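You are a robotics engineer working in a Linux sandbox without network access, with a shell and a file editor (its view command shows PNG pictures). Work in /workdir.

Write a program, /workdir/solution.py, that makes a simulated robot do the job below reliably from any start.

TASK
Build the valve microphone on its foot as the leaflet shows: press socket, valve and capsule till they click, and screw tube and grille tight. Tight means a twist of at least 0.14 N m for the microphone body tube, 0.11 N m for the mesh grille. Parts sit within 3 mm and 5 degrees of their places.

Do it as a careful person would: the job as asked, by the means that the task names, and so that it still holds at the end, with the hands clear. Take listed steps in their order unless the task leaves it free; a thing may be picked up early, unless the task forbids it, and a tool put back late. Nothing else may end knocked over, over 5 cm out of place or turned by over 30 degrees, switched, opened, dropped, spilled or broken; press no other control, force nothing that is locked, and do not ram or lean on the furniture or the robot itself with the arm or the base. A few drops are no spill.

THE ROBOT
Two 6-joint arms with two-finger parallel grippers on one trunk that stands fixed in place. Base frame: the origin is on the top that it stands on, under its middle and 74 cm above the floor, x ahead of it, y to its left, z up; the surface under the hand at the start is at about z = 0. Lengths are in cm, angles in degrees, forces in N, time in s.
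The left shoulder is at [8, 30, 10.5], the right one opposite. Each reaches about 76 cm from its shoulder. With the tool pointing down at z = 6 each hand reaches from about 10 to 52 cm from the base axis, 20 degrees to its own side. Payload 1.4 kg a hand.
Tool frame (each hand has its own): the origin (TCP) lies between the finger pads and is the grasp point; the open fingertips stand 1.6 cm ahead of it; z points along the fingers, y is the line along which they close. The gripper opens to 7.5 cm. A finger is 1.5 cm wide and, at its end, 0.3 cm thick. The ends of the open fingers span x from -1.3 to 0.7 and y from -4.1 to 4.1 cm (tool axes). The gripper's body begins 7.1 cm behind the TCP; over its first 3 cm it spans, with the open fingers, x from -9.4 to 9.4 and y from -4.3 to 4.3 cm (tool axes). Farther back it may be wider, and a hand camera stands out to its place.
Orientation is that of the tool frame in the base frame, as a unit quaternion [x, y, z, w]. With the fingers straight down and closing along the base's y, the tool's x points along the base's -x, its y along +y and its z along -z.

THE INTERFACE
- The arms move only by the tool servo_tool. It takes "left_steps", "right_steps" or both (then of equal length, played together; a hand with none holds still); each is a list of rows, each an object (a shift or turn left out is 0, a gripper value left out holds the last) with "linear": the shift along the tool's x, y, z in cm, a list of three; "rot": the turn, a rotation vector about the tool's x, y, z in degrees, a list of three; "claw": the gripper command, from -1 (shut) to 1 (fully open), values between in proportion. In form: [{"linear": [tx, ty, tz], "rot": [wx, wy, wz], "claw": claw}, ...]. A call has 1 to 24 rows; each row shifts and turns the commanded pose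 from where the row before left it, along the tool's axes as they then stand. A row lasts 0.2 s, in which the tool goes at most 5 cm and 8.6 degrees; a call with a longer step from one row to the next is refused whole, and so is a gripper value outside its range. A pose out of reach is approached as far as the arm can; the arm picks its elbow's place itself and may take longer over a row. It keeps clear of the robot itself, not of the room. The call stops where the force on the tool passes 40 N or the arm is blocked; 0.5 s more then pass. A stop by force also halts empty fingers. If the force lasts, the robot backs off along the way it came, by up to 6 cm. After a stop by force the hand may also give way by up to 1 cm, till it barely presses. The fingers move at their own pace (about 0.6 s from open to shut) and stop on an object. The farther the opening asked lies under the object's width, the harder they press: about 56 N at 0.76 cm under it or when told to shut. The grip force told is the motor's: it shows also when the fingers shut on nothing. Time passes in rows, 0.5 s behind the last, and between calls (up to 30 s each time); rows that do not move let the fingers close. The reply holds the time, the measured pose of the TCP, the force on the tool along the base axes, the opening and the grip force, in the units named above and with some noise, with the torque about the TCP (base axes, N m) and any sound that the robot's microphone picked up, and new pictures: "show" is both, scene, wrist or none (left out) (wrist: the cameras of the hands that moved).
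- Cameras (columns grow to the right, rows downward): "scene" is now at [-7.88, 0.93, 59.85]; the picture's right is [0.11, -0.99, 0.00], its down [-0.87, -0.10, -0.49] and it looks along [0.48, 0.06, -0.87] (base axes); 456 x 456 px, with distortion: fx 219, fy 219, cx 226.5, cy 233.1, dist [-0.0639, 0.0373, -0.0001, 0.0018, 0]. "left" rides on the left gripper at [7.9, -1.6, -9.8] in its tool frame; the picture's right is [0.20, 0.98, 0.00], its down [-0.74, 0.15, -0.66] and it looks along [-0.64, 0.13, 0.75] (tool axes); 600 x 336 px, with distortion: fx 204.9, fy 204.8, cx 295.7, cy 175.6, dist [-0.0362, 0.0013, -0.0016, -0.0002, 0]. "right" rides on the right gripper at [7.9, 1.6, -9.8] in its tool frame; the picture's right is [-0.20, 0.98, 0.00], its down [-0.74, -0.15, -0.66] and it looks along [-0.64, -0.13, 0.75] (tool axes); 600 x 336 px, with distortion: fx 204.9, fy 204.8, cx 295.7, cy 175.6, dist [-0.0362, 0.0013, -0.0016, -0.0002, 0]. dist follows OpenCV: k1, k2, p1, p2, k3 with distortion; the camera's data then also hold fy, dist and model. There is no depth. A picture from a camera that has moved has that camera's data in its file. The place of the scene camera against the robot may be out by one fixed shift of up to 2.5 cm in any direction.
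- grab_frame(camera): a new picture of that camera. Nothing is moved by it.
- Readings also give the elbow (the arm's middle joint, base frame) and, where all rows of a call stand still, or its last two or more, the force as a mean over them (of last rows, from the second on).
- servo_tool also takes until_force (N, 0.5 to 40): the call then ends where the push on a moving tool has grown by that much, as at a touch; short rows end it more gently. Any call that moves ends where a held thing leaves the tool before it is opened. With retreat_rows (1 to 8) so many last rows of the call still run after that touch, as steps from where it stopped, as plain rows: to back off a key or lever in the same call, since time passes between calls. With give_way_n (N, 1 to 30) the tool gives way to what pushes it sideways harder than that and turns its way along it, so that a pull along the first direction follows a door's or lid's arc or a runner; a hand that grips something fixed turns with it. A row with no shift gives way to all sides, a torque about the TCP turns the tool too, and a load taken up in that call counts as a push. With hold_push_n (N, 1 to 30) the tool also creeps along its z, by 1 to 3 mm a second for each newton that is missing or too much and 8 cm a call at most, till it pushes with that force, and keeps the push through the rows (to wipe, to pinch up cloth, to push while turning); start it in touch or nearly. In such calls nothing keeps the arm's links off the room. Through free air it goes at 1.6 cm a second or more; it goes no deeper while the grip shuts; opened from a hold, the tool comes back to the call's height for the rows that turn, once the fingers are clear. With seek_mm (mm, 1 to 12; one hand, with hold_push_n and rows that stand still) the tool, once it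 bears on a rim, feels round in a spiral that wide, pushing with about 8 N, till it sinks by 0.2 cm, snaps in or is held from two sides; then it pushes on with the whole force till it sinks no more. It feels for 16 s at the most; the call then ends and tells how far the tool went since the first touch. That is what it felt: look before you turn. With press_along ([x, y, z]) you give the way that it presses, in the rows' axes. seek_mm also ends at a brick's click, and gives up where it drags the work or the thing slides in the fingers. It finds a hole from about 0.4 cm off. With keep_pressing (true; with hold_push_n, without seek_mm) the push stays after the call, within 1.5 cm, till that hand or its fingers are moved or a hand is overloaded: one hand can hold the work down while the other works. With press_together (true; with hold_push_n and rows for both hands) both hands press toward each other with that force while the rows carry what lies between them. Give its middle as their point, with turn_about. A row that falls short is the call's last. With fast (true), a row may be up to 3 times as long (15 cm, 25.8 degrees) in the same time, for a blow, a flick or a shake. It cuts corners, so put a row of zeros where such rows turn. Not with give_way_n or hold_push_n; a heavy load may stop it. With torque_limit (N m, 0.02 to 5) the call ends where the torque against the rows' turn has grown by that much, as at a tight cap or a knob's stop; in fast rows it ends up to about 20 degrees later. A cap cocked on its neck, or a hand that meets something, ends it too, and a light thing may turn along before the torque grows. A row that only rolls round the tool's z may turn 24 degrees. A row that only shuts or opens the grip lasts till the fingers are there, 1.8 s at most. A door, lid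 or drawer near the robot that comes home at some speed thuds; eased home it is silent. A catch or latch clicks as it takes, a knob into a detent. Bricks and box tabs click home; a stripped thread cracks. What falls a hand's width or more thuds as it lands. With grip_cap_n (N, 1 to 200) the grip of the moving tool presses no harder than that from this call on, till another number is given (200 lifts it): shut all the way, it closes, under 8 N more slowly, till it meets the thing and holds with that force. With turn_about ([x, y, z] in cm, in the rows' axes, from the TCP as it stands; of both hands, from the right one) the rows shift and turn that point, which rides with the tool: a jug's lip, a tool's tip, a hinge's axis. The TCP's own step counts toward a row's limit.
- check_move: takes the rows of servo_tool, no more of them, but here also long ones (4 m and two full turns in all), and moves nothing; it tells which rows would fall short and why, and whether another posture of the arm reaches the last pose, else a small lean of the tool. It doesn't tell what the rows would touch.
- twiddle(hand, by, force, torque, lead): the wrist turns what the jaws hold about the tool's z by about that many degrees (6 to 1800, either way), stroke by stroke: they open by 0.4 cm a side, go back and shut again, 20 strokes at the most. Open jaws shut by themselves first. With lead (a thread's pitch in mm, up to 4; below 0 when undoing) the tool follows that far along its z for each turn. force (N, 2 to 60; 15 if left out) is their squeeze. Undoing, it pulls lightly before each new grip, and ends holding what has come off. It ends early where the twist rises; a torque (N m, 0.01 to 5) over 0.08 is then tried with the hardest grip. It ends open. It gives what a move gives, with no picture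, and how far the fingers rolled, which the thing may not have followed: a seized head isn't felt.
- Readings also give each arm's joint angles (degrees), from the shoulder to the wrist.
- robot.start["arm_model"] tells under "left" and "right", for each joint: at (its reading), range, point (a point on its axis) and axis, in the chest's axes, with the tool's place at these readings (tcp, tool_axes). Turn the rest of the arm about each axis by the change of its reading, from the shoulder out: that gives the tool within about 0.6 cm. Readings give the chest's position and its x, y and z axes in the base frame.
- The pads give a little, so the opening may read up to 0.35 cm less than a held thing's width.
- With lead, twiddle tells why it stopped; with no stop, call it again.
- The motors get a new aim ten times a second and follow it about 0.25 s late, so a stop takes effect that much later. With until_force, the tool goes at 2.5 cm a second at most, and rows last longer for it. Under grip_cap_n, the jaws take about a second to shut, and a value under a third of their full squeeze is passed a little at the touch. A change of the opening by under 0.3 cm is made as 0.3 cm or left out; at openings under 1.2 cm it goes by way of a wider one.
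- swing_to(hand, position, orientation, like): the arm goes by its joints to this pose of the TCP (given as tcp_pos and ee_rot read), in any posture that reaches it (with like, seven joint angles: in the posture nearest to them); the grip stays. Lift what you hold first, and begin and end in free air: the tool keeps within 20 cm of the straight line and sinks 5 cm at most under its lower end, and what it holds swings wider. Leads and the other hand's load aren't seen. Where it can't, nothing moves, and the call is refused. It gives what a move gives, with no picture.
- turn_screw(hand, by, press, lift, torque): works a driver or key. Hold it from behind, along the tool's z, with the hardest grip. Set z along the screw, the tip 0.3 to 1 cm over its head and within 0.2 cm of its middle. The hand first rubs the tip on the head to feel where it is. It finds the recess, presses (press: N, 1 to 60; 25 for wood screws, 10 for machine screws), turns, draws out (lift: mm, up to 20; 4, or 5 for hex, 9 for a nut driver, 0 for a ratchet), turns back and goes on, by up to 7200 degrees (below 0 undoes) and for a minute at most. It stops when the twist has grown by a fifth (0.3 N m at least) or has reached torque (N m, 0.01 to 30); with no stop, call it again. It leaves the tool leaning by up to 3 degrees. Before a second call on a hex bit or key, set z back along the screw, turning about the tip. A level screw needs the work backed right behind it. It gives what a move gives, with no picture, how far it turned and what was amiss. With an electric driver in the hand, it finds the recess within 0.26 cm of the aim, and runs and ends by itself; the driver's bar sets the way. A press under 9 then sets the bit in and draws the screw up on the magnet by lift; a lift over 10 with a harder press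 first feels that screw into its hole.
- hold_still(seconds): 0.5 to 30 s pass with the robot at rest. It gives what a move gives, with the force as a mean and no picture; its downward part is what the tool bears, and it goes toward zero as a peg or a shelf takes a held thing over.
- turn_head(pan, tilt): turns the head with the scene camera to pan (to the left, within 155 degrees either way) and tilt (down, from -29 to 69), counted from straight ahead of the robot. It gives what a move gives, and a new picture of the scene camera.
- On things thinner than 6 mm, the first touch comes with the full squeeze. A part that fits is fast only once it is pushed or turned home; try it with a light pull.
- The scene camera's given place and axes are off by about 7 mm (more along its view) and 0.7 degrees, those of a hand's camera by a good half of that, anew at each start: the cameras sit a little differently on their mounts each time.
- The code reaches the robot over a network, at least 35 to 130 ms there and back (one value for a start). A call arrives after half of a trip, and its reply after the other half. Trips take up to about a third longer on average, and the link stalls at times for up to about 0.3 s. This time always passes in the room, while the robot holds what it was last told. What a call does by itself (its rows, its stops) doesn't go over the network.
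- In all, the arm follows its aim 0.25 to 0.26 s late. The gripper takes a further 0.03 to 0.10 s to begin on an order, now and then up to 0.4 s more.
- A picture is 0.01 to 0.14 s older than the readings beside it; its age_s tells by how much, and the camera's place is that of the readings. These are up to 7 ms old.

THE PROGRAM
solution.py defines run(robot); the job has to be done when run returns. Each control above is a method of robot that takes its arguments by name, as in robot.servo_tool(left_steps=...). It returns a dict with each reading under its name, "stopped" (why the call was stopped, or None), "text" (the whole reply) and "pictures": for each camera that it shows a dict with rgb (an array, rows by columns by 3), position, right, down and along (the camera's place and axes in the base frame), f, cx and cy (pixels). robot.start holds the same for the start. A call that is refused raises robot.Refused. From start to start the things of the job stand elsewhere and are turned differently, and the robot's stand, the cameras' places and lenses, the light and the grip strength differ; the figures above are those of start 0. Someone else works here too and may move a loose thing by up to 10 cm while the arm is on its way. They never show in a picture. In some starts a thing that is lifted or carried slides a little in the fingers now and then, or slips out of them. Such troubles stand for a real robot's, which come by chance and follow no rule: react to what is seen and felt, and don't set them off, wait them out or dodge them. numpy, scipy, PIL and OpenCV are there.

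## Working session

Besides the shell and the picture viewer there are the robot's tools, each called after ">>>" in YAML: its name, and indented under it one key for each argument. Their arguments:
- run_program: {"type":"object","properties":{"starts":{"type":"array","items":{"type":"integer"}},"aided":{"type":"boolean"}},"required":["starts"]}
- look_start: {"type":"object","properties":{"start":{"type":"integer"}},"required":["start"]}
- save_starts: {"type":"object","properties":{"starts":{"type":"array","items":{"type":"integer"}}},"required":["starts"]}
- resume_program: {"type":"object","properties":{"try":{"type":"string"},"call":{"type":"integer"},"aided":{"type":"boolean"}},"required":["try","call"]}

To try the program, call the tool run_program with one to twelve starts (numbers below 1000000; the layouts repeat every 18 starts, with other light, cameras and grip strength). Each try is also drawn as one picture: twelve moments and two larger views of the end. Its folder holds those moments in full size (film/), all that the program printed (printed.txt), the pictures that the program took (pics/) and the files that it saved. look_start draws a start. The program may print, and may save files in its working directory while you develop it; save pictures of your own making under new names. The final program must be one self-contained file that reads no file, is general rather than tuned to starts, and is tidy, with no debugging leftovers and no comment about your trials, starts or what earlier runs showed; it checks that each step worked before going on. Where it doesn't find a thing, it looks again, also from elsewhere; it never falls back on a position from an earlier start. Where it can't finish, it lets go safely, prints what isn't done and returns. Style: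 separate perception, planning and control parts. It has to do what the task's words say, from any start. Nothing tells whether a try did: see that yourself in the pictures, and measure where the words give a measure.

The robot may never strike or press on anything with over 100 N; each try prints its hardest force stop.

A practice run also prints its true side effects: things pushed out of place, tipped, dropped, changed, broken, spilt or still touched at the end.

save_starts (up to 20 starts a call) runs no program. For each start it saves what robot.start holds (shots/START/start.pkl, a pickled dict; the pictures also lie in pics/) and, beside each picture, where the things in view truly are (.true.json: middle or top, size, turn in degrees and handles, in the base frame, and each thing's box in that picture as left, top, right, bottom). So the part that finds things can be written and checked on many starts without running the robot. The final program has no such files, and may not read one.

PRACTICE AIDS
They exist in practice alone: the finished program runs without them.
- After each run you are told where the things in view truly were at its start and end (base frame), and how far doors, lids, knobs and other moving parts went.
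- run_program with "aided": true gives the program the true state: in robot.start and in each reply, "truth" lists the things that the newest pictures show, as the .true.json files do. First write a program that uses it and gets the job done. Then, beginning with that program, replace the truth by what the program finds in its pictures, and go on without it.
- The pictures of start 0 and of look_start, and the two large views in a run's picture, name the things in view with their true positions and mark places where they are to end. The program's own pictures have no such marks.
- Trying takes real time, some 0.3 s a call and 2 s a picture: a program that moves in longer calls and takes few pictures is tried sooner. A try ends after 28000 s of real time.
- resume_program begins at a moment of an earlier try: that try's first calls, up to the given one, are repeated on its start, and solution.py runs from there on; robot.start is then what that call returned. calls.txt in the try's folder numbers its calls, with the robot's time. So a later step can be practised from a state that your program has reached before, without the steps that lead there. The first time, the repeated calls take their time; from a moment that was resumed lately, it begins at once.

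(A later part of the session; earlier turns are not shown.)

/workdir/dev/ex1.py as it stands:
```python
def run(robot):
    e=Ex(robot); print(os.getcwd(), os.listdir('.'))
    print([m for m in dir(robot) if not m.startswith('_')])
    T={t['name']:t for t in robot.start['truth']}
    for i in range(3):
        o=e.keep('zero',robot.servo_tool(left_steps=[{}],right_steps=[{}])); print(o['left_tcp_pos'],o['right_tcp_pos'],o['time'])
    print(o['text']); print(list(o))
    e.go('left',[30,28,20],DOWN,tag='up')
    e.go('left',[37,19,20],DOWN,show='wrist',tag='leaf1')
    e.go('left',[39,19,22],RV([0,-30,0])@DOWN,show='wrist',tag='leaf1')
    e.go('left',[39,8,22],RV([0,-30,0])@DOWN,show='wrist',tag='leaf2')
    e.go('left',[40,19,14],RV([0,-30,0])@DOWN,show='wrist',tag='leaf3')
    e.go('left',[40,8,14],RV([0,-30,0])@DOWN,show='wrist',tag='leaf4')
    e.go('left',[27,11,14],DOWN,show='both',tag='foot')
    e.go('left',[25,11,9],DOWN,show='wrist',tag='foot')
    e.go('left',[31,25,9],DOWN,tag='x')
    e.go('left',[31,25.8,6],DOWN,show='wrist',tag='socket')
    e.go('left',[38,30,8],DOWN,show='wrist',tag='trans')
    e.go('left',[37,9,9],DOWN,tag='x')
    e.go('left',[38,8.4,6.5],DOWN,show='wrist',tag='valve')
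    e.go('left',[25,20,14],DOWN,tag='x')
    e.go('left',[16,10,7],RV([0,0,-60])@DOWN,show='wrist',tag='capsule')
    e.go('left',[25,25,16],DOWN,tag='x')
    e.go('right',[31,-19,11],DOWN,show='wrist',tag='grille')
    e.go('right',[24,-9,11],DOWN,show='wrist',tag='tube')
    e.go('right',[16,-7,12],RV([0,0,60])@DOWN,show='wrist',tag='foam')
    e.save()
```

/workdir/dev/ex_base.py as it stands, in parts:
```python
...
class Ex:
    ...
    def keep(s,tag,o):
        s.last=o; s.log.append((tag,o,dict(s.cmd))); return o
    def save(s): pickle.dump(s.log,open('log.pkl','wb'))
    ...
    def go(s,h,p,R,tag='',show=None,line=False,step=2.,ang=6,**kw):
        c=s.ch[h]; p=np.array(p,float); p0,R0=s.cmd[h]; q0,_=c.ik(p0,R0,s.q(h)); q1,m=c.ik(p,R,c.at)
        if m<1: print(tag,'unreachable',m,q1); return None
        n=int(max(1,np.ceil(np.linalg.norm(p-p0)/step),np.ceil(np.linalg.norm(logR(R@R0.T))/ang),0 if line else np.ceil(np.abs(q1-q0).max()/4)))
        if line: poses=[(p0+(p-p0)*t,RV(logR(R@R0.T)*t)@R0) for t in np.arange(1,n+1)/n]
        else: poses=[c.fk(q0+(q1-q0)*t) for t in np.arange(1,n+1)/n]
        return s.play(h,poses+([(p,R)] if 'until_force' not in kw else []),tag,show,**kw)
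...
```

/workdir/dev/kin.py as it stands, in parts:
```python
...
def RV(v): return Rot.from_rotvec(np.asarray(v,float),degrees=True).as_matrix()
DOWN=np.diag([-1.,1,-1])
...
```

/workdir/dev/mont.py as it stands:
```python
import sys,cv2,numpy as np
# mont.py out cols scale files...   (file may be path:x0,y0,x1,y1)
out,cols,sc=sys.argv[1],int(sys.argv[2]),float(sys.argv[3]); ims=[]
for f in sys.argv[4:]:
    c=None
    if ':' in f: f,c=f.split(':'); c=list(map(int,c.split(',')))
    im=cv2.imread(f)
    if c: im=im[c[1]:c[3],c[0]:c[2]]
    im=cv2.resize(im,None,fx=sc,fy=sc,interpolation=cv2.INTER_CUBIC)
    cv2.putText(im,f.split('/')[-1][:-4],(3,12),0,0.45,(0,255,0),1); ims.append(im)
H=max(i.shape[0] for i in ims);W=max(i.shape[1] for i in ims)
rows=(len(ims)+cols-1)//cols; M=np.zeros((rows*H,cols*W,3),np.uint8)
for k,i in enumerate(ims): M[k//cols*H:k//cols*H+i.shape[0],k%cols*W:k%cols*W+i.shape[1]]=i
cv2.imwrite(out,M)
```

View /workdir/pics/m.png

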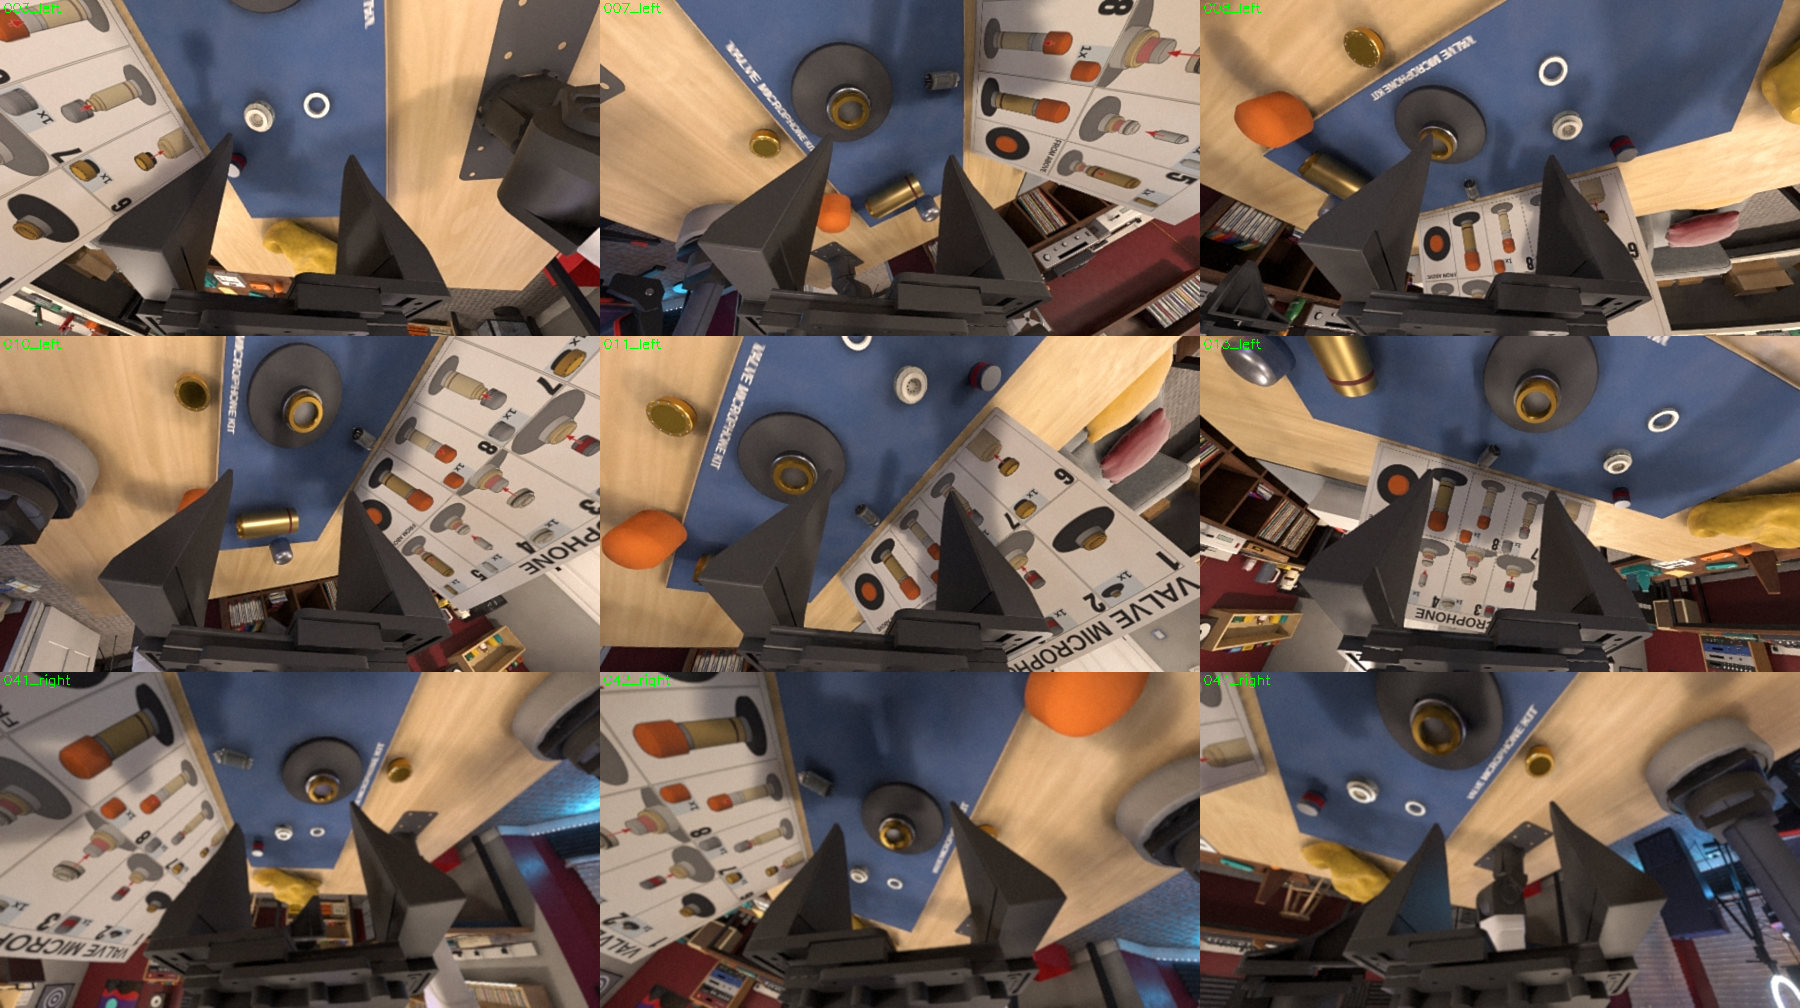

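View /workdir/pics/m2.png

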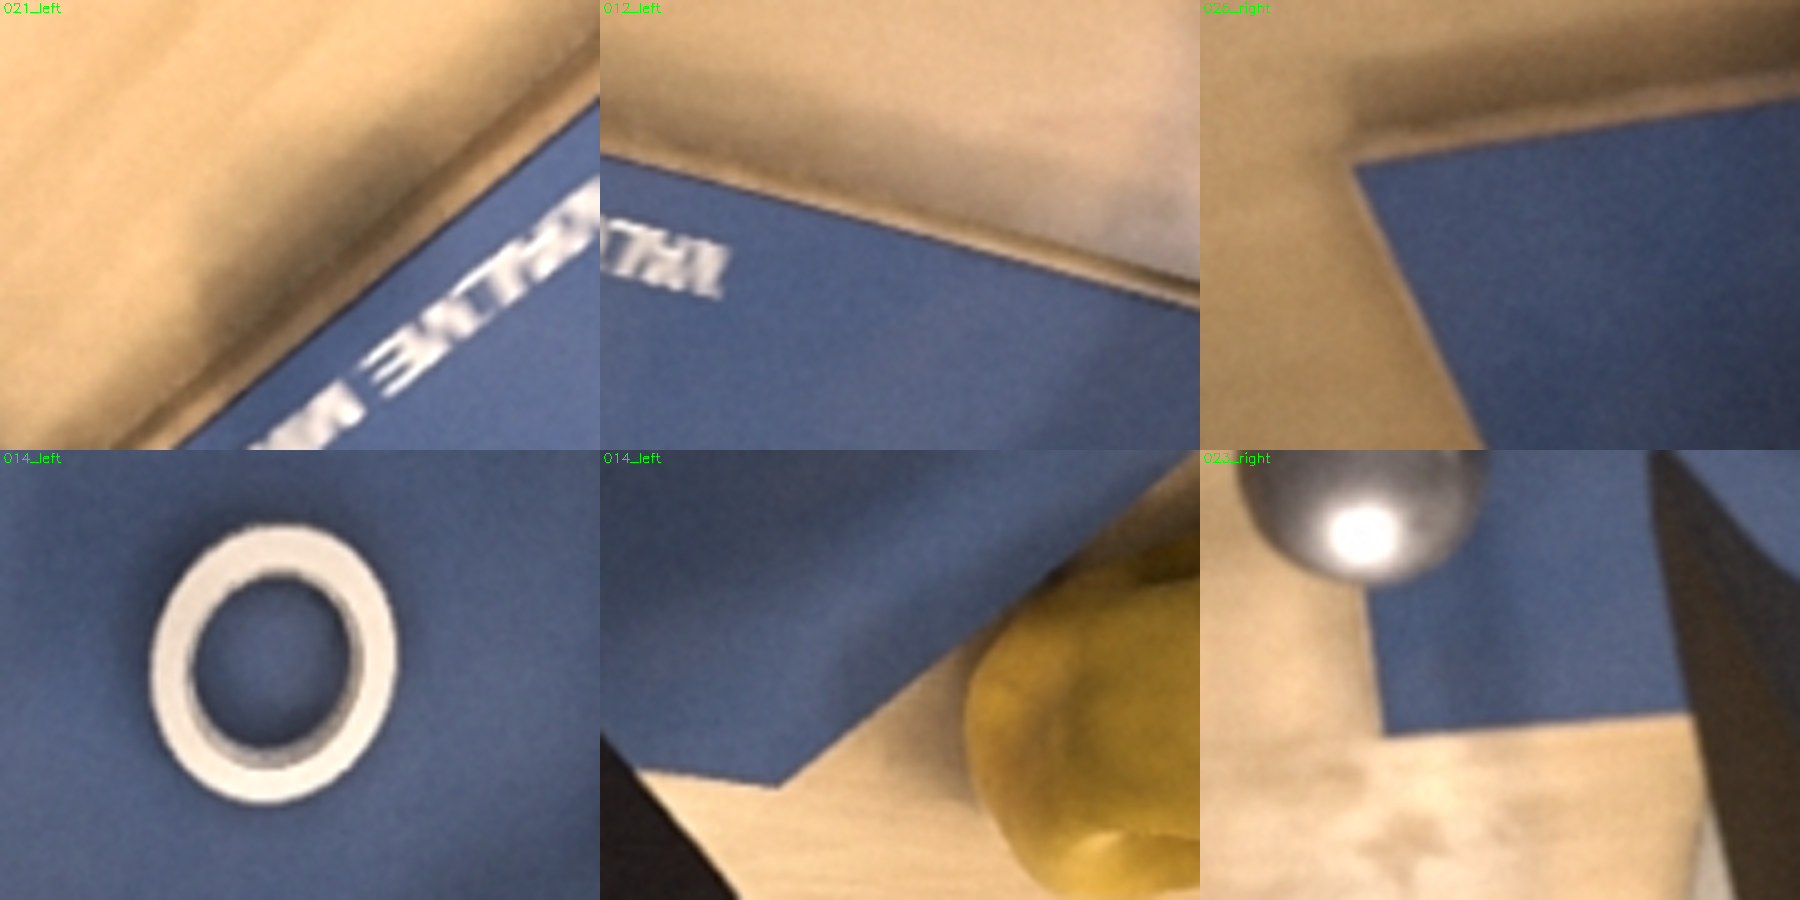

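```bash
cd /workdir; cat > dev/vis0.py <<'EOF'
import numpy as np, cv2, pickle
from kin import *
def logR(R): return Rot.from_matrix(R).as_rotvec(degrees=True)
def unit(v): return v/np.maximum(np.linalg.norm(v,axis=-1,keepdims=True),1e-9)
class View:
    def __init__(s,pic):
        s.rgb=pic['rgb']; s.img=cv2.GaussianBlur(s.rgb.astype(np.float32),(0,0),.6); s.h,s.w=s.rgb.shape[:2]
        u,_,vt=np.linalg.svd(np.column_stack([pic['right'],pic['down'],pic['along']])); s.R=u@vt; s.t=np.array(pic['position'],float)
        s.f=np.array([pic['f'],pic.get('fy',pic['f'])]); s.c=np.array([pic['cx'],pic['cy']]); s.k=np.array(pic['dist'])
    def proj(s,P):
        Q=(P-s.t)@s.R; z=np.maximum(Q[...,2],1e-3); x=Q[...,0]/z;y=Q[...,1]/z; r=np.minimum(x*x+y*y,4.5); k1,k2,p1,p2,k3=s.k
        g=1+r*(k1+r*(k2+r*k3))
        return np.stack([x*g+2*p1*x*y+p2*(r+2*x*x),y*g+p1*(r+2*y*y)+2*p2*x*y],-1)*s.f+s.c
    def inside(s,P,m=3):
        u=s.proj(P); return (((P-s.t)@s.R[:,2])>1)&(u[...,0]>m)&(u[...,1]>m)&(u[...,0]<s.w-1-m)&(u[...,1]<s.h-1-m)
    def rays(s,uv):
        n=cv2.undistortPointsIter(np.asarray(uv,float).reshape(-1,1,2),np.array([[s.f[0],0,s.c[0]],[0,s.f[1],s.c[1]],[0,0,1]]),s.k,None,None,(3,30,1e-4)).reshape(-1,2)
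        return unit(np.c_[n,np.ones(len(n))]@s.R.T)
    def sample(s,uv):
        uv=uv.astype(np.float32); sh=uv.shape[:-1]; uv=uv.reshape(sh[0],-1,2)
        return cv2.remap(s.img,uv[...,0].copy(),uv[...,1].copy(),cv2.INTER_LINEAR,borderMode=cv2.BORDER_REPLICATE).reshape(*sh,3)
def measure(v,P,T,cue,L):
    """returns u, n, offset, strength; n points to the right of T"""
    u=v.proj(P); t=unit(v.proj(P+.02*T)-u); n=np.c_[-t[:,1],t[:,0]]
    s=np.arange(-L-3,L+3.1,.5)
    c=sum(v.sample(u[:,None]+s[None,:,None]*n[:,None]+k*t[:,None]) for k in (-1,0,1))/3
    lo,hi=c[:,:-12],c[:,12:]; d=(c[:,7:-5]-c[:,5:-7]); s=s[6:-6]
    m=(lo+hi)/2; nm=np.linalg.norm(m,axis=-1)
    if cue=='board':
        b=lambda c:(c[...,2]-c[...,0])/(c[...,2]+c[...,0]+10)
        g=-(d[...,2]-d[...,0])/(nm+20)*(b(lo)>.08)*(b(hi)<-.1)*(hi[...,0]>70)
    else:
        par=(d*unit(m)).sum(-1); g=np.sqrt(np.maximum((d*d).sum(-1)-.9*par**2,0))/(nm+30)
    pk=(g[:,1:-1]>=g[:,:-2])&(g[:,1:-1]>g[:,2:])
    sc=np.where(pk,np.minimum(g[:,1:-1],.06)*np.exp(-.5*(s[1:-1]/(L*.6))**2),0); i=sc.argmax(1)+1; r=np.arange(len(i))
    a,b_,c_=g[r,i-1],g[r,i],g[r,i+1]; off=s[i]+.25*(a-c_)/np.minimum(a-2*b_+c_,-1e-9)
    return u,n,np.where(sc.max(1)>0,off,0),np.where(sc.max(1)>0,b_,0)
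def board_edges(c,yaw,L=66,W=25,z=1.1,ds=.5):
    R=RV([0,0,yaw]);C=np.array([[-W,-L],[W,-L],[W,L],[-W,L],[-W,-L]])/2; P=[];T=[]
    for a,b in zip(C[:-1],C[1:]):
        n=int(np.linalg.norm(b-a)/ds)//2*2; n=130 if abs(a[1]-b[1])>1 else 50; t=(np.arange(n)+.5)/n
        P.append(np.c_[a+(b-a)*t[:,None],np.full(n,z)]);T.append(np.tile(np.r_[unit(b-a),0],(n,1)))
    return np.vstack(P)@R.T+[c[0],c[1],0],np.vstack(T)@R.T
def ring(c,r,z,n=48):
    a=np.arange(n)*2*np.pi/n; return np.c_[c[0]+r*np.cos(a),c[1]+r*np.sin(a),np.full(n,z)],np.c_[-np.sin(a),np.cos(a),0*a]
def finger_mask(views):
    m=np.stack([v.rgb for v in views]).astype(np.float32); dark=np.percentile(m.max(-1),80,axis=0)<112
    dark[:125]=0; return cv2.dilate(cv2.morphologyEx(dark.astype(np.uint8),cv2.MORPH_OPEN,np.ones((3,3))),np.ones((13,13)))>0
def grad(v,P,n):
    u=v.proj(P); return np.stack([((v.proj(P+1e-3*e)-u)*n).sum(1)/1e-3 for e in np.eye(3)],1)
def locate(v,groups,mask,Ls=(40,30,20,12,8,5,3,2),sig=(1.,1,1,4,4,4),pivot=None):
    R0,t0=v.R.copy(),v.t.copy(); W=np.diag(1/np.array(sig)**2.)
    for L in Ls:
        J=[];r=[];w=[]
        for P,T,cue,Lmax in groups:
            if L>Lmax: continue
            k=v.inside(P); P,T=P[k],T[k]
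            if not len(P): continue
            u=v.proj(P).astype(int); k=~mask[u[:,1],u[:,0]]; P,T=P[k],T[k]
            if not len(P): continue
            u,n,off,st=measure(v,P,T,cue,L); g=grad(v,P,n); dens=np.minimum(1,np.linalg.norm(v.proj(P+.5*T)-u,axis=1)/3)
            J.append(np.c_[-g,-np.radians(np.cross(P-v.t,g))]);r.append(off);w.append(np.clip((st-.008)/.03,0,1)*dens)
        J,r,w=np.vstack(J),np.concatenate(r),np.concatenate(w); x0=np.r_[v.t-t0,logR(v.R@R0.T)]; x=np.zeros(6)
        for sc in (L/2,L/3,L/4,L/6,L/6):
            sc=max(sc,.4); ww=w/(1+((r-J@x)/sc)**2)**2/sc**2/4; H=J.T@(J*ww[:,None])+W
            x=np.linalg.solve(H,J.T@(ww*r)-W@x0)
        v.t=v.t+x[:3];v.R=RV(x[3:])@v.R
    e=r-J@x; k=(w>.3)&(abs(e)<1)
    return np.sqrt(np.diag(np.linalg.inv(H))),k.sum(),e[k].std()
def draw(v,groups,sc=1,crop=None):
    im=cv2.resize(v.rgb[...,::-1],None,fx=sc,fy=sc,interpolation=cv2.INTER_CUBIC)
    for g in groups:
        P=g[0]; P=P[v.inside(P,0)]
        for u in (v.proj(P)+.5)*sc-.5: cv2.circle(im,(int(round(u[0])),int(round(u[1]))),0 if sc<3 else 1,(0,255,0),-1)
    return im
def grid(ims,cols):
    H=max(i.shape[0] for i in ims);W=max(i.shape[1] for i in ims); M=np.zeros(((len(ims)+cols-1)//cols*H,cols*W,3),np.uint8)
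    for k,i in enumerate(ims): M[k//cols*H:k//cols*H+i.shape[0],k%cols*W:k%cols*W+i.shape[1]]=i
    return M
EOF
cat > dev/t1.py <<'EOF'
import sys;sys.path.insert(0,'/workdir/dev')
from vis0 import *
np.set_printoptions(precision=2,suppress=True,linewidth=200)
L=pickle.load(open(sys.argv[1]+'/log.pkl','rb')); T={t['name']:t for t in L[0][1]['truth']}
b=T['microphone kit board'];f=T['microphone foot']['centre']
G=[(*board_edges(b['centre'],b['yaw']+90),'board',99)]
ims=[]
for h in ('left','right'):
    V=[(View(o['pictures'][h]),o) for t,o,c in L[1:] if h in o.get('pictures',{})]; mask=finger_mask([v for v,o in V])
    for v,o in V[:10]:
        R0,t0=v.R.copy(),v.t.copy(); sd,n,rms=locate(v,G,mask)
        print(h,v.t-t0,logR(v.R@R0.T),sd,n,round(rms,2)); ims.append(draw(v,G+[ring(f,5.8,1.1),ring(f,2,5.2)]))
cv2.imwrite('pics/m.png',grid(ims[:6]+ims[10:13],3))
EOF
python3 dev/t1.py runs/005_start0
```

```text
left [-1.21 -0.16  0.24] [ 0.85 -4.19 -0.69] [0.25 0.2  0.17 0.17 0.53 0.11] 126 0.11
left [-0.54 -0.34  0.82] [-2.25 -2.64 -0.71] [0.38 0.35 0.1  0.22 0.69 0.1 ] 138 0.22
left [-0.8  -0.28 -0.86] [-1.58 -5.29 -1.36] [0.06 0.13 0.09 0.11 0.17 0.07] 179 0.27
left [-0.91 -0.33  0.03] [-3.18 -2.01 -0.92] [0.18 0.46 0.2  0.26 0.4  0.24] 128 0.1
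left [0.15 0.   0.25] [-2.1  -2.27 -1.1 ] [0.83 1.   0.39 0.1  1.59 0.06] 144 0.1
left [-1.16 -0.35 -0.53] [-1.84 -4.78 -0.86] [0.15 0.33 0.09 0.19 0.23 0.23] 142 0.2
left [-0.89 -0.04  0.74] [-3.06 -0.68 -0.75] [0.44 0.63 0.42 0.19 0.97 0.1 ] 147 0.19
left [-0.57 -0.06  0.08] [-2.35 -3.42 -1.32] [0.17 0.28 0.19 0.15 0.38 0.12] 133 0.14
left [-1.12  0.55 -0.24] [-2.52 -4.31 -1.19] [0.09 0.24 0.1  0.18 0.22 0.07] 175 0.3
left [-0.8   0.18 -0.04] [-2.15 -3.92 -0.87] [0.1  0.23 0.2  0.1  0.32 0.05] 195 0.17
right [ 0.93 -0.4   1.16] [ 0.55 -2.15  4.44] [0.3  0.44 0.07 0.21 0.53 0.11] 152 0.19
right [ 0.32 -0.14  1.09] [-0.51 -0.85  4.81] [0.35 0.46 0.18 0.18 0.71 0.07] 147 0.11
right [0.18 0.26 1.01] [ 1.12 -2.05  4.77] [0.19 0.24 0.07 0.15 0.37 0.09] 148 0.21
right [-0.74 -0.14 -0.17] [ 1.   -4.6   4.79] [0.13 0.11 0.11 0.12 0.27 0.06] 184 0.24
right [-0.48 -0.37  0.06] [ 0.12 -3.5   4.55] [0.08 0.15 0.17 0.15 0.26 0.08] 212 0.23
right [ 0.04 -0.41  0.38] [-0.19 -3.23  4.44] [0.17 0.65 0.3  0.11 0.6  0.09] 165 0.21
right [-0.04 -0.14  0.35] [ 0.52 -2.75  5.11] [0.51 0.87 0.76 0.09 1.55 0.06] 191 0.14
right [ 0.25 -1.02  0.49] [ 0.71 -3.17  4.47] [0.14 0.38 0.22 0.15 0.39 0.11] 172 0.23
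right [ 0.08 -0.3   0.28] [-0.83 -2.38  4.7 ] [0.18 0.37 0.14 0.27 0.26 0.28] 149 0.23
right [0.   0.05 0.91] [ 0.42 -2.45  4.6 ] [0.49 0.75 0.33 0.15 1.02 0.08] 166 0.18
```

View /workdir/pics/m.png

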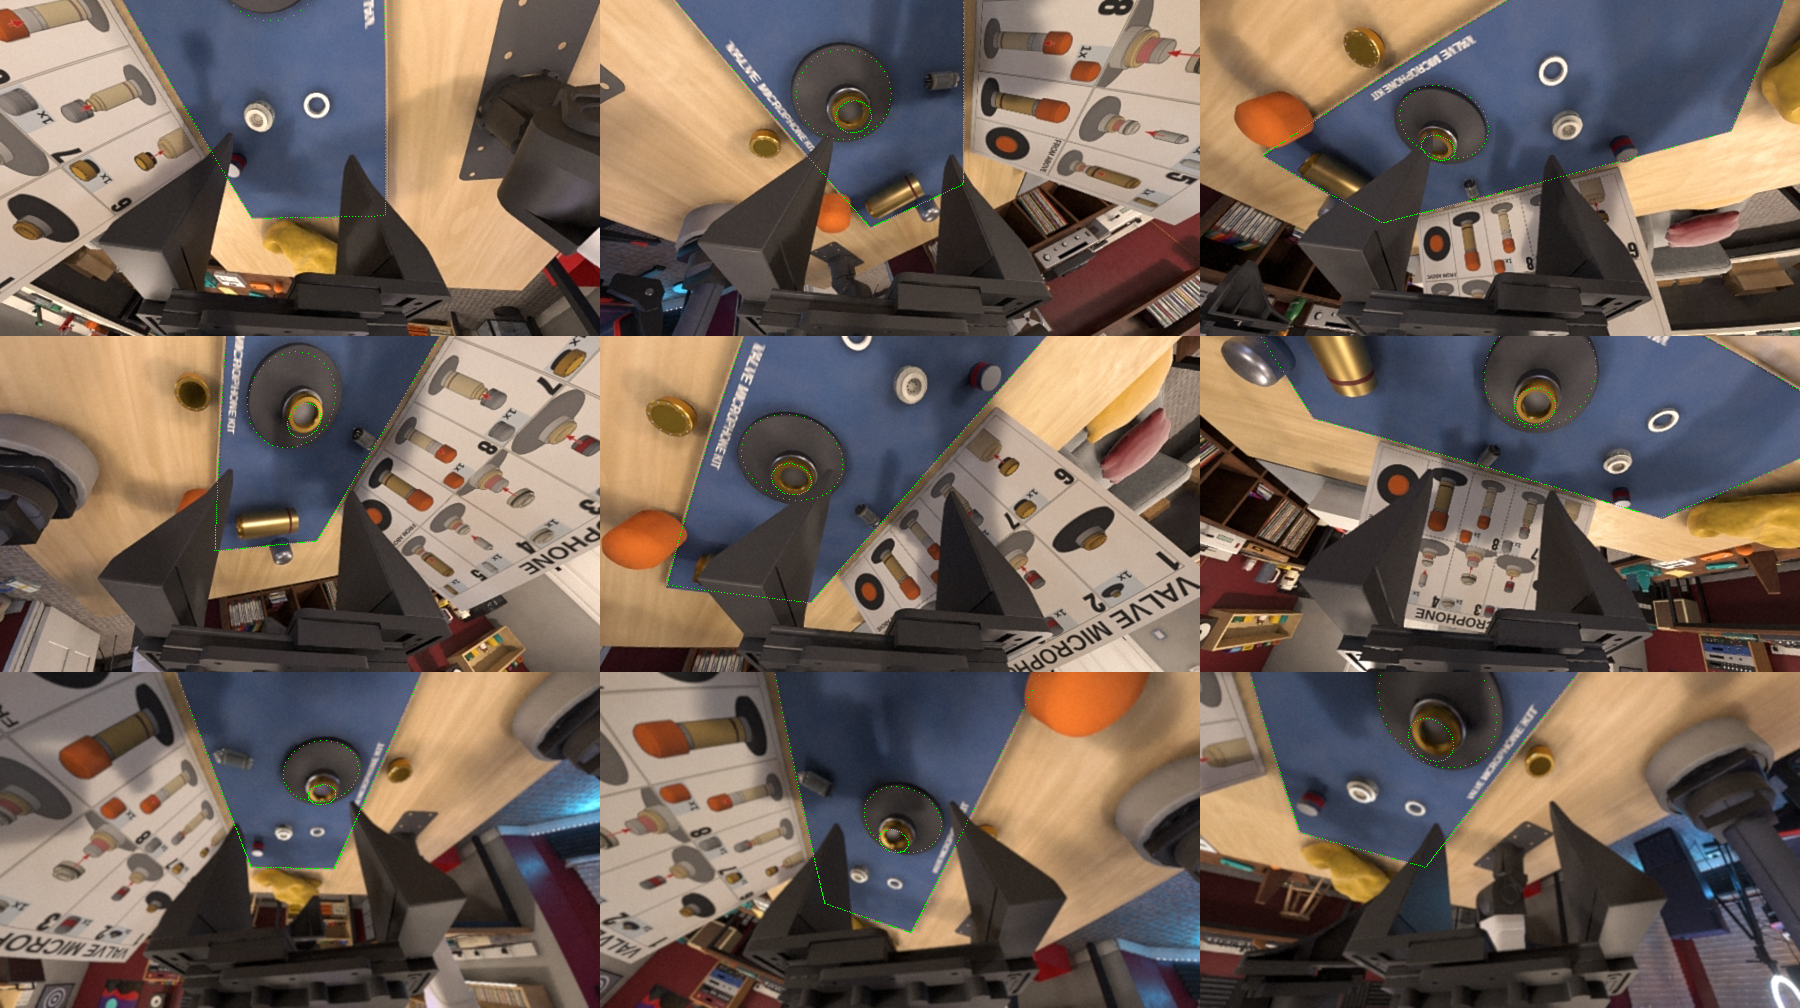

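```bash
cd /workdir; cat > dev/ex4.py <<'EOF'
def run(robot):
    e=Ex(robot)
    for h,sg in (('left',1),('right',-1)):
        e.go(h,[28,30*sg,16],DOWN)
    e.go('right',[22,-30,8],DOWN)
    e.go('left',[22,22,8],DOWN)
    for c in (1,.5,0,-.5,-1,1):
        o=e.keep('claw',robot.servo_tool(left_steps=[dict(claw=c)]*3,right_steps=[dict(claw=c)]*3,show='wrist')); print(c,o['left_width'],o['right_width'],o['left_finger_force'])
    e.go('left',[24,24,16],DOWN); e.go('right',[24,-24,16],DOWN)
    p=np.array([26,7,19.]); R=RV([0,0,-90])@RV([0,-50,0])@DOWN
    print(e.go('left',p,R) is None)
    for yaw in (0,45,90,135):
        e.go('right',[26,-9,13],RV([0,0,yaw])@DOWN)
        e.keep('other',robot.servo_tool(left_steps=[{}],show='both'))
    e.go('right',[24,-24,16],DOWN)
    e.save()
EOF
cat dev/kin.py dev/ex_base.py dev/ex4.py > solution.py
```

```text
(no output)
```

>>> run_program:
  starts: [0]
  aided: true

```text
start 0: the program ran to its end; ended at 45 s after 23 calls; force stops 0; side effects: none; picture: runs/006_start0/film.png
truly, at the start (base frame, cm): microphone foot middle [26.9, 11.1, 3.2], turned -102.0 degrees; output transformer middle [38.9, 31.8, 2.5], turned 127.0 degrees; foam pop shield middle [15.9, -6.4, 3.3], turned -170.0 degrees; valve socket middle [32.8, 25.8, 2.0], turned 16.0 degrees; glass valve middle [39.2, 8.4, 2.2], turned -174.0 degrees; microphone body tube middle [27.0, -8.8, 3.5], turned -179.0 degrees; microphone capsule middle [15.7, 10.0, 1.1], turned 101.0 degrees; mesh grille middle [32.5, -19.2, 3.5], turned 0.0 degrees; microphone kit board middle [30.8, 12.9, 0.8], turned -90.0 degrees; microphone leaflet middle [54.6, 10.8, 13.3], turned -90.0 degrees; yellow kids t-shirt middle [31.2, 57.7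, 2.7], its own corners (two of the hem, then the upper outer ends) [[24.3, 59.2, 0.1], [37.8, 68.7, 0.7], [38.8, 55.0, 0.2], [31.0, 56.4, 0.1]], the middle of its top edge [37.4, 54.9, 0.6], 20% lying open; stickers stock case middle [73.5, -15.0, 4.0], turned 0.0 degrees
truly, at the end (base frame, cm): microphone foot middle [26.9, 11.1, 3.2], turned -102.0 degrees; output transformer middle [38.9, 31.8, 2.5], turned 127.0 degrees; foam pop shield middle [15.9, -6.4, 3.3], turned -170.0 degrees; valve socket middle [32.8, 25.8, 2.0], turned 16.0 degrees; glass valve middle [39.2, 8.4, 2.2], turned -174.0 degrees; microphone body tube middle [27.0, -8.8, 3.5], turned -179.0 degrees; microphone capsule middle [15.7, 10.0, 1.1], turned 101.0 degrees; mesh grille middle [32.5, -19.2, 3.5], turned 0.0 degrees; microphone kit board middle [30.8, 12.9, 0.8], turned -90.0 degrees; microphone leaflet middle [54.6, 10.8, 13.3], turned -90.0 degrees
1 7.5 7.5 0.1
0.5 5.6 5.6 0.0
0 3.8 3.8 0.0
-0.5 1.9 1.9 0.1
-1 0.0 0.0 43.1
1 7.5 7.5 0.1
False
```

```bash
cd /workdir; P=runs/006_start0/pics; ls $P/*.png | tr '\n' ' '; python3 dev/mont.py pics/m.png 2 1.5 $(ls $P/*left.png | tail -4)
```

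```text
runs/006_start0/pics/000_left.png runs/006_start0/pics/000_right.png runs/006_start0/pics/000_scene.png runs/006_start0/pics/006_left.png runs/006_start0/pics/006_right.png runs/006_start0/pics/007_left.png runs/006_start0/pics/007_right.png runs/006_start0/pics/008_left.png runs/006_start0/pics/008_right.png runs/006_start0/pics/010_left.png runs/006_start0/pics/010_right.png runs/006_start0/pics/011_left.png runs/006_start0/pics/011_right.png runs/006_start0/pics/012_left.png runs/006_start0/pics/012_right.png runs/006_start0/pics/019_left.png runs/006_start0/pics/019_scene.png runs/006_start0/pics/021_left.png runs/006_start0/pics/021_scene.png runs/006_start0/pics/023_left.png runs/006_start0/pics/023_scene.png runs/006_start0/pics/025_left.png runs/006_start0/pics/025_scene.png 
```

View /workdir/pics/m.png

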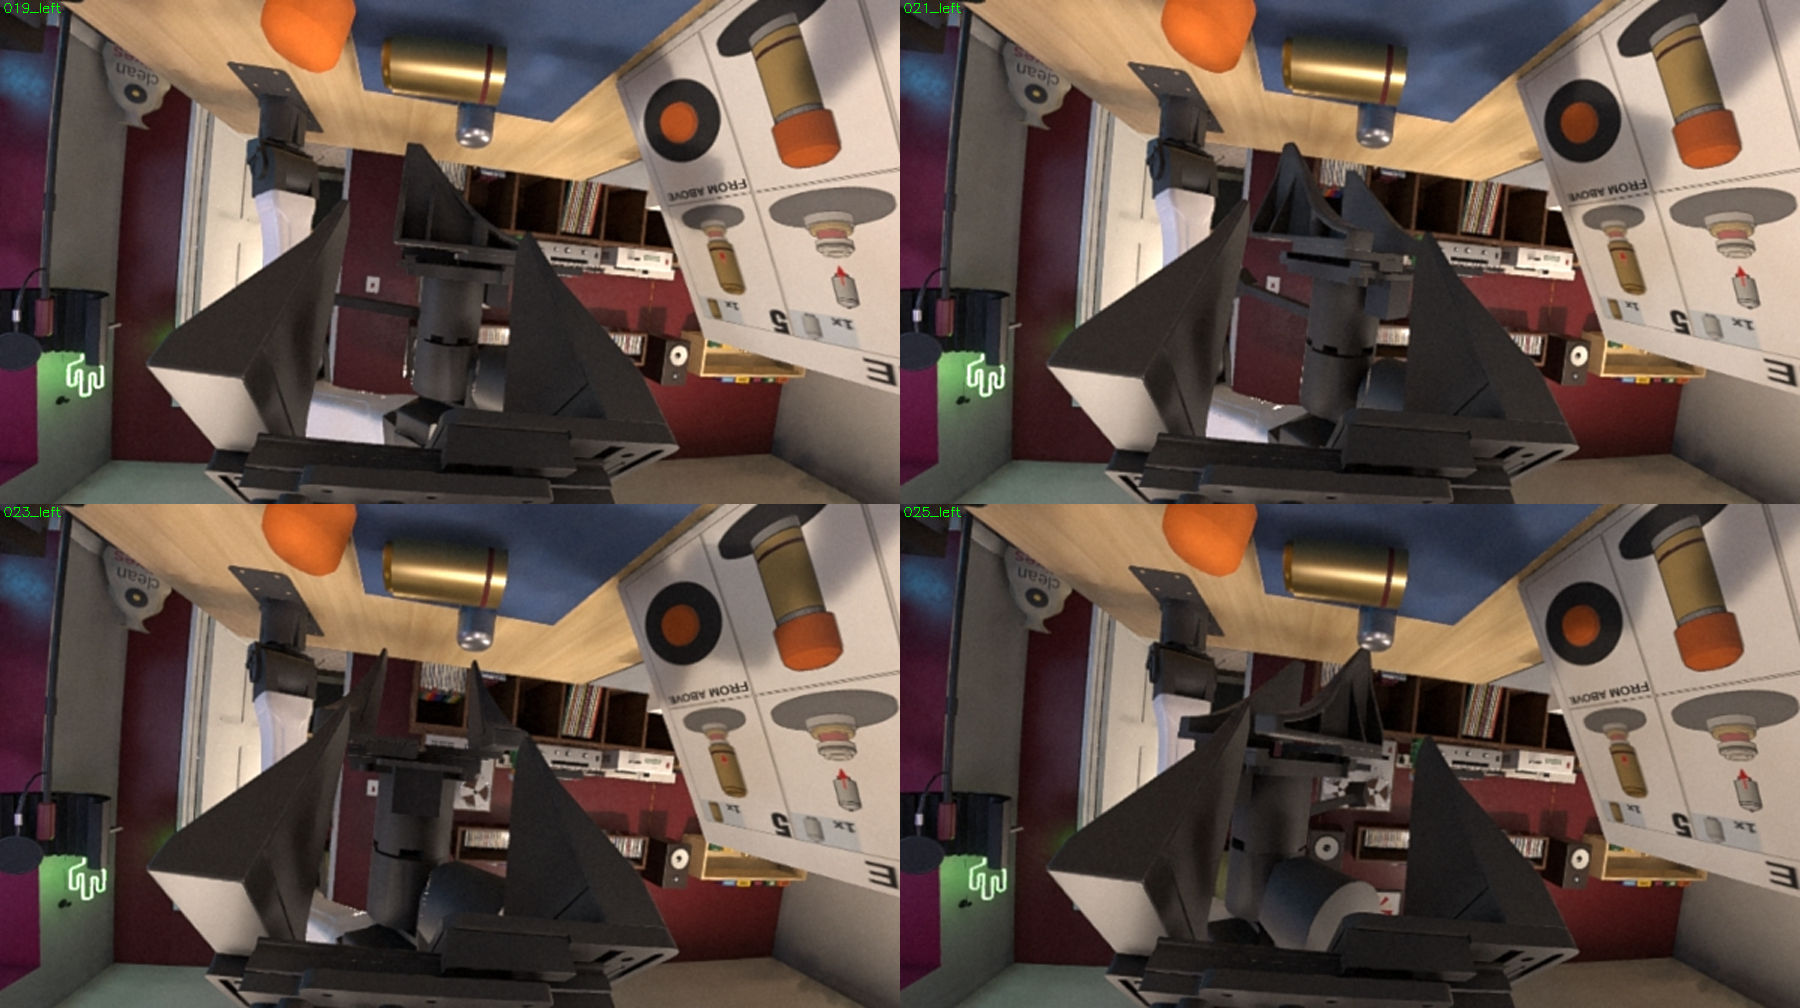

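```bash
cd /workdir; cat > dev/t2.py <<'EOF'
import sys;sys.path.insert(0,'/workdir/dev')
from vis0 import *
L=pickle.load(open('runs/006_start0/log.pkl','rb'))
ims=[]
for t,o,c in [l for l in L if l[0]=='claw'][0:5:2]:
    v=View(o['pictures']['left']); im=cv2.resize((255*(v.rgb[100:336,70:480,::-1]/255.)**.55).astype(np.uint8),None,fx=2.5,fy=2.5,interpolation=cv2.INTER_CUBIC)
    for x in range(100,480,50): cv2.putText(im,'|%d'%x,(int((x-70+.5)*2.5)-2,12),0,.45,(0,0,255),1)
    for y in range(120,336,20): cv2.putText(im,'-%d'%y,(0,int((y-100+.5)*2.5)+4),0,.45,(0,0,255),1)
    ims.append(im)
    p=np.array(o['left_tcp_pos']);R=Rot.from_quat(o['left_ee_rot']).as_matrix(); print((v.t-p)@R,(R.T@v.R).T.round(3).tolist())
t,o,c=[l for l in L if l[0]=='other'][0]; v=View(o['pictures']['left'])
p=np.array(o['right_tcp_pos']);R=Rot.from_quat(o['right_ee_rot']).as_matrix()
im=cv2.resize((255*(v.rgb[80:316,180:420,::-1]/255.)**.5).astype(np.uint8),None,fx=2.5,fy=2.5,interpolation=cv2.INTER_CUBIC)
for x in range(-12,12,2):
  for z in range(-20,3,2):
    u=(v.proj(p+R@np.array([x,3.75,z]))-[180,80]+.5)*2.5; cv2.circle(im,tuple(int(a) for a in u),3 if x==z==0 else 1,(0,255,0),-1)
ims.append(im)
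cv2.imwrite('pics/m.png',grid(ims,2))
EOF
python3 dev/t2.py
```

```text
[ 7.8660118  -1.61497228 -9.87525306] [[0.204, 0.979, 0.001], [-0.74, 0.154, -0.655], [-0.642, 0.133, 0.755]]
[ 7.85284043 -1.62075665 -9.87699069] [[0.205, 0.979, 0.001], [-0.739, 0.155, -0.655], [-0.642, 0.133, 0.755]]
[ 7.85598658 -1.61516686 -9.87695858] [[0.204, 0.979, 0.001], [-0.739, 0.155, -0.655], [-0.642, 0.133, 0.755]]
```

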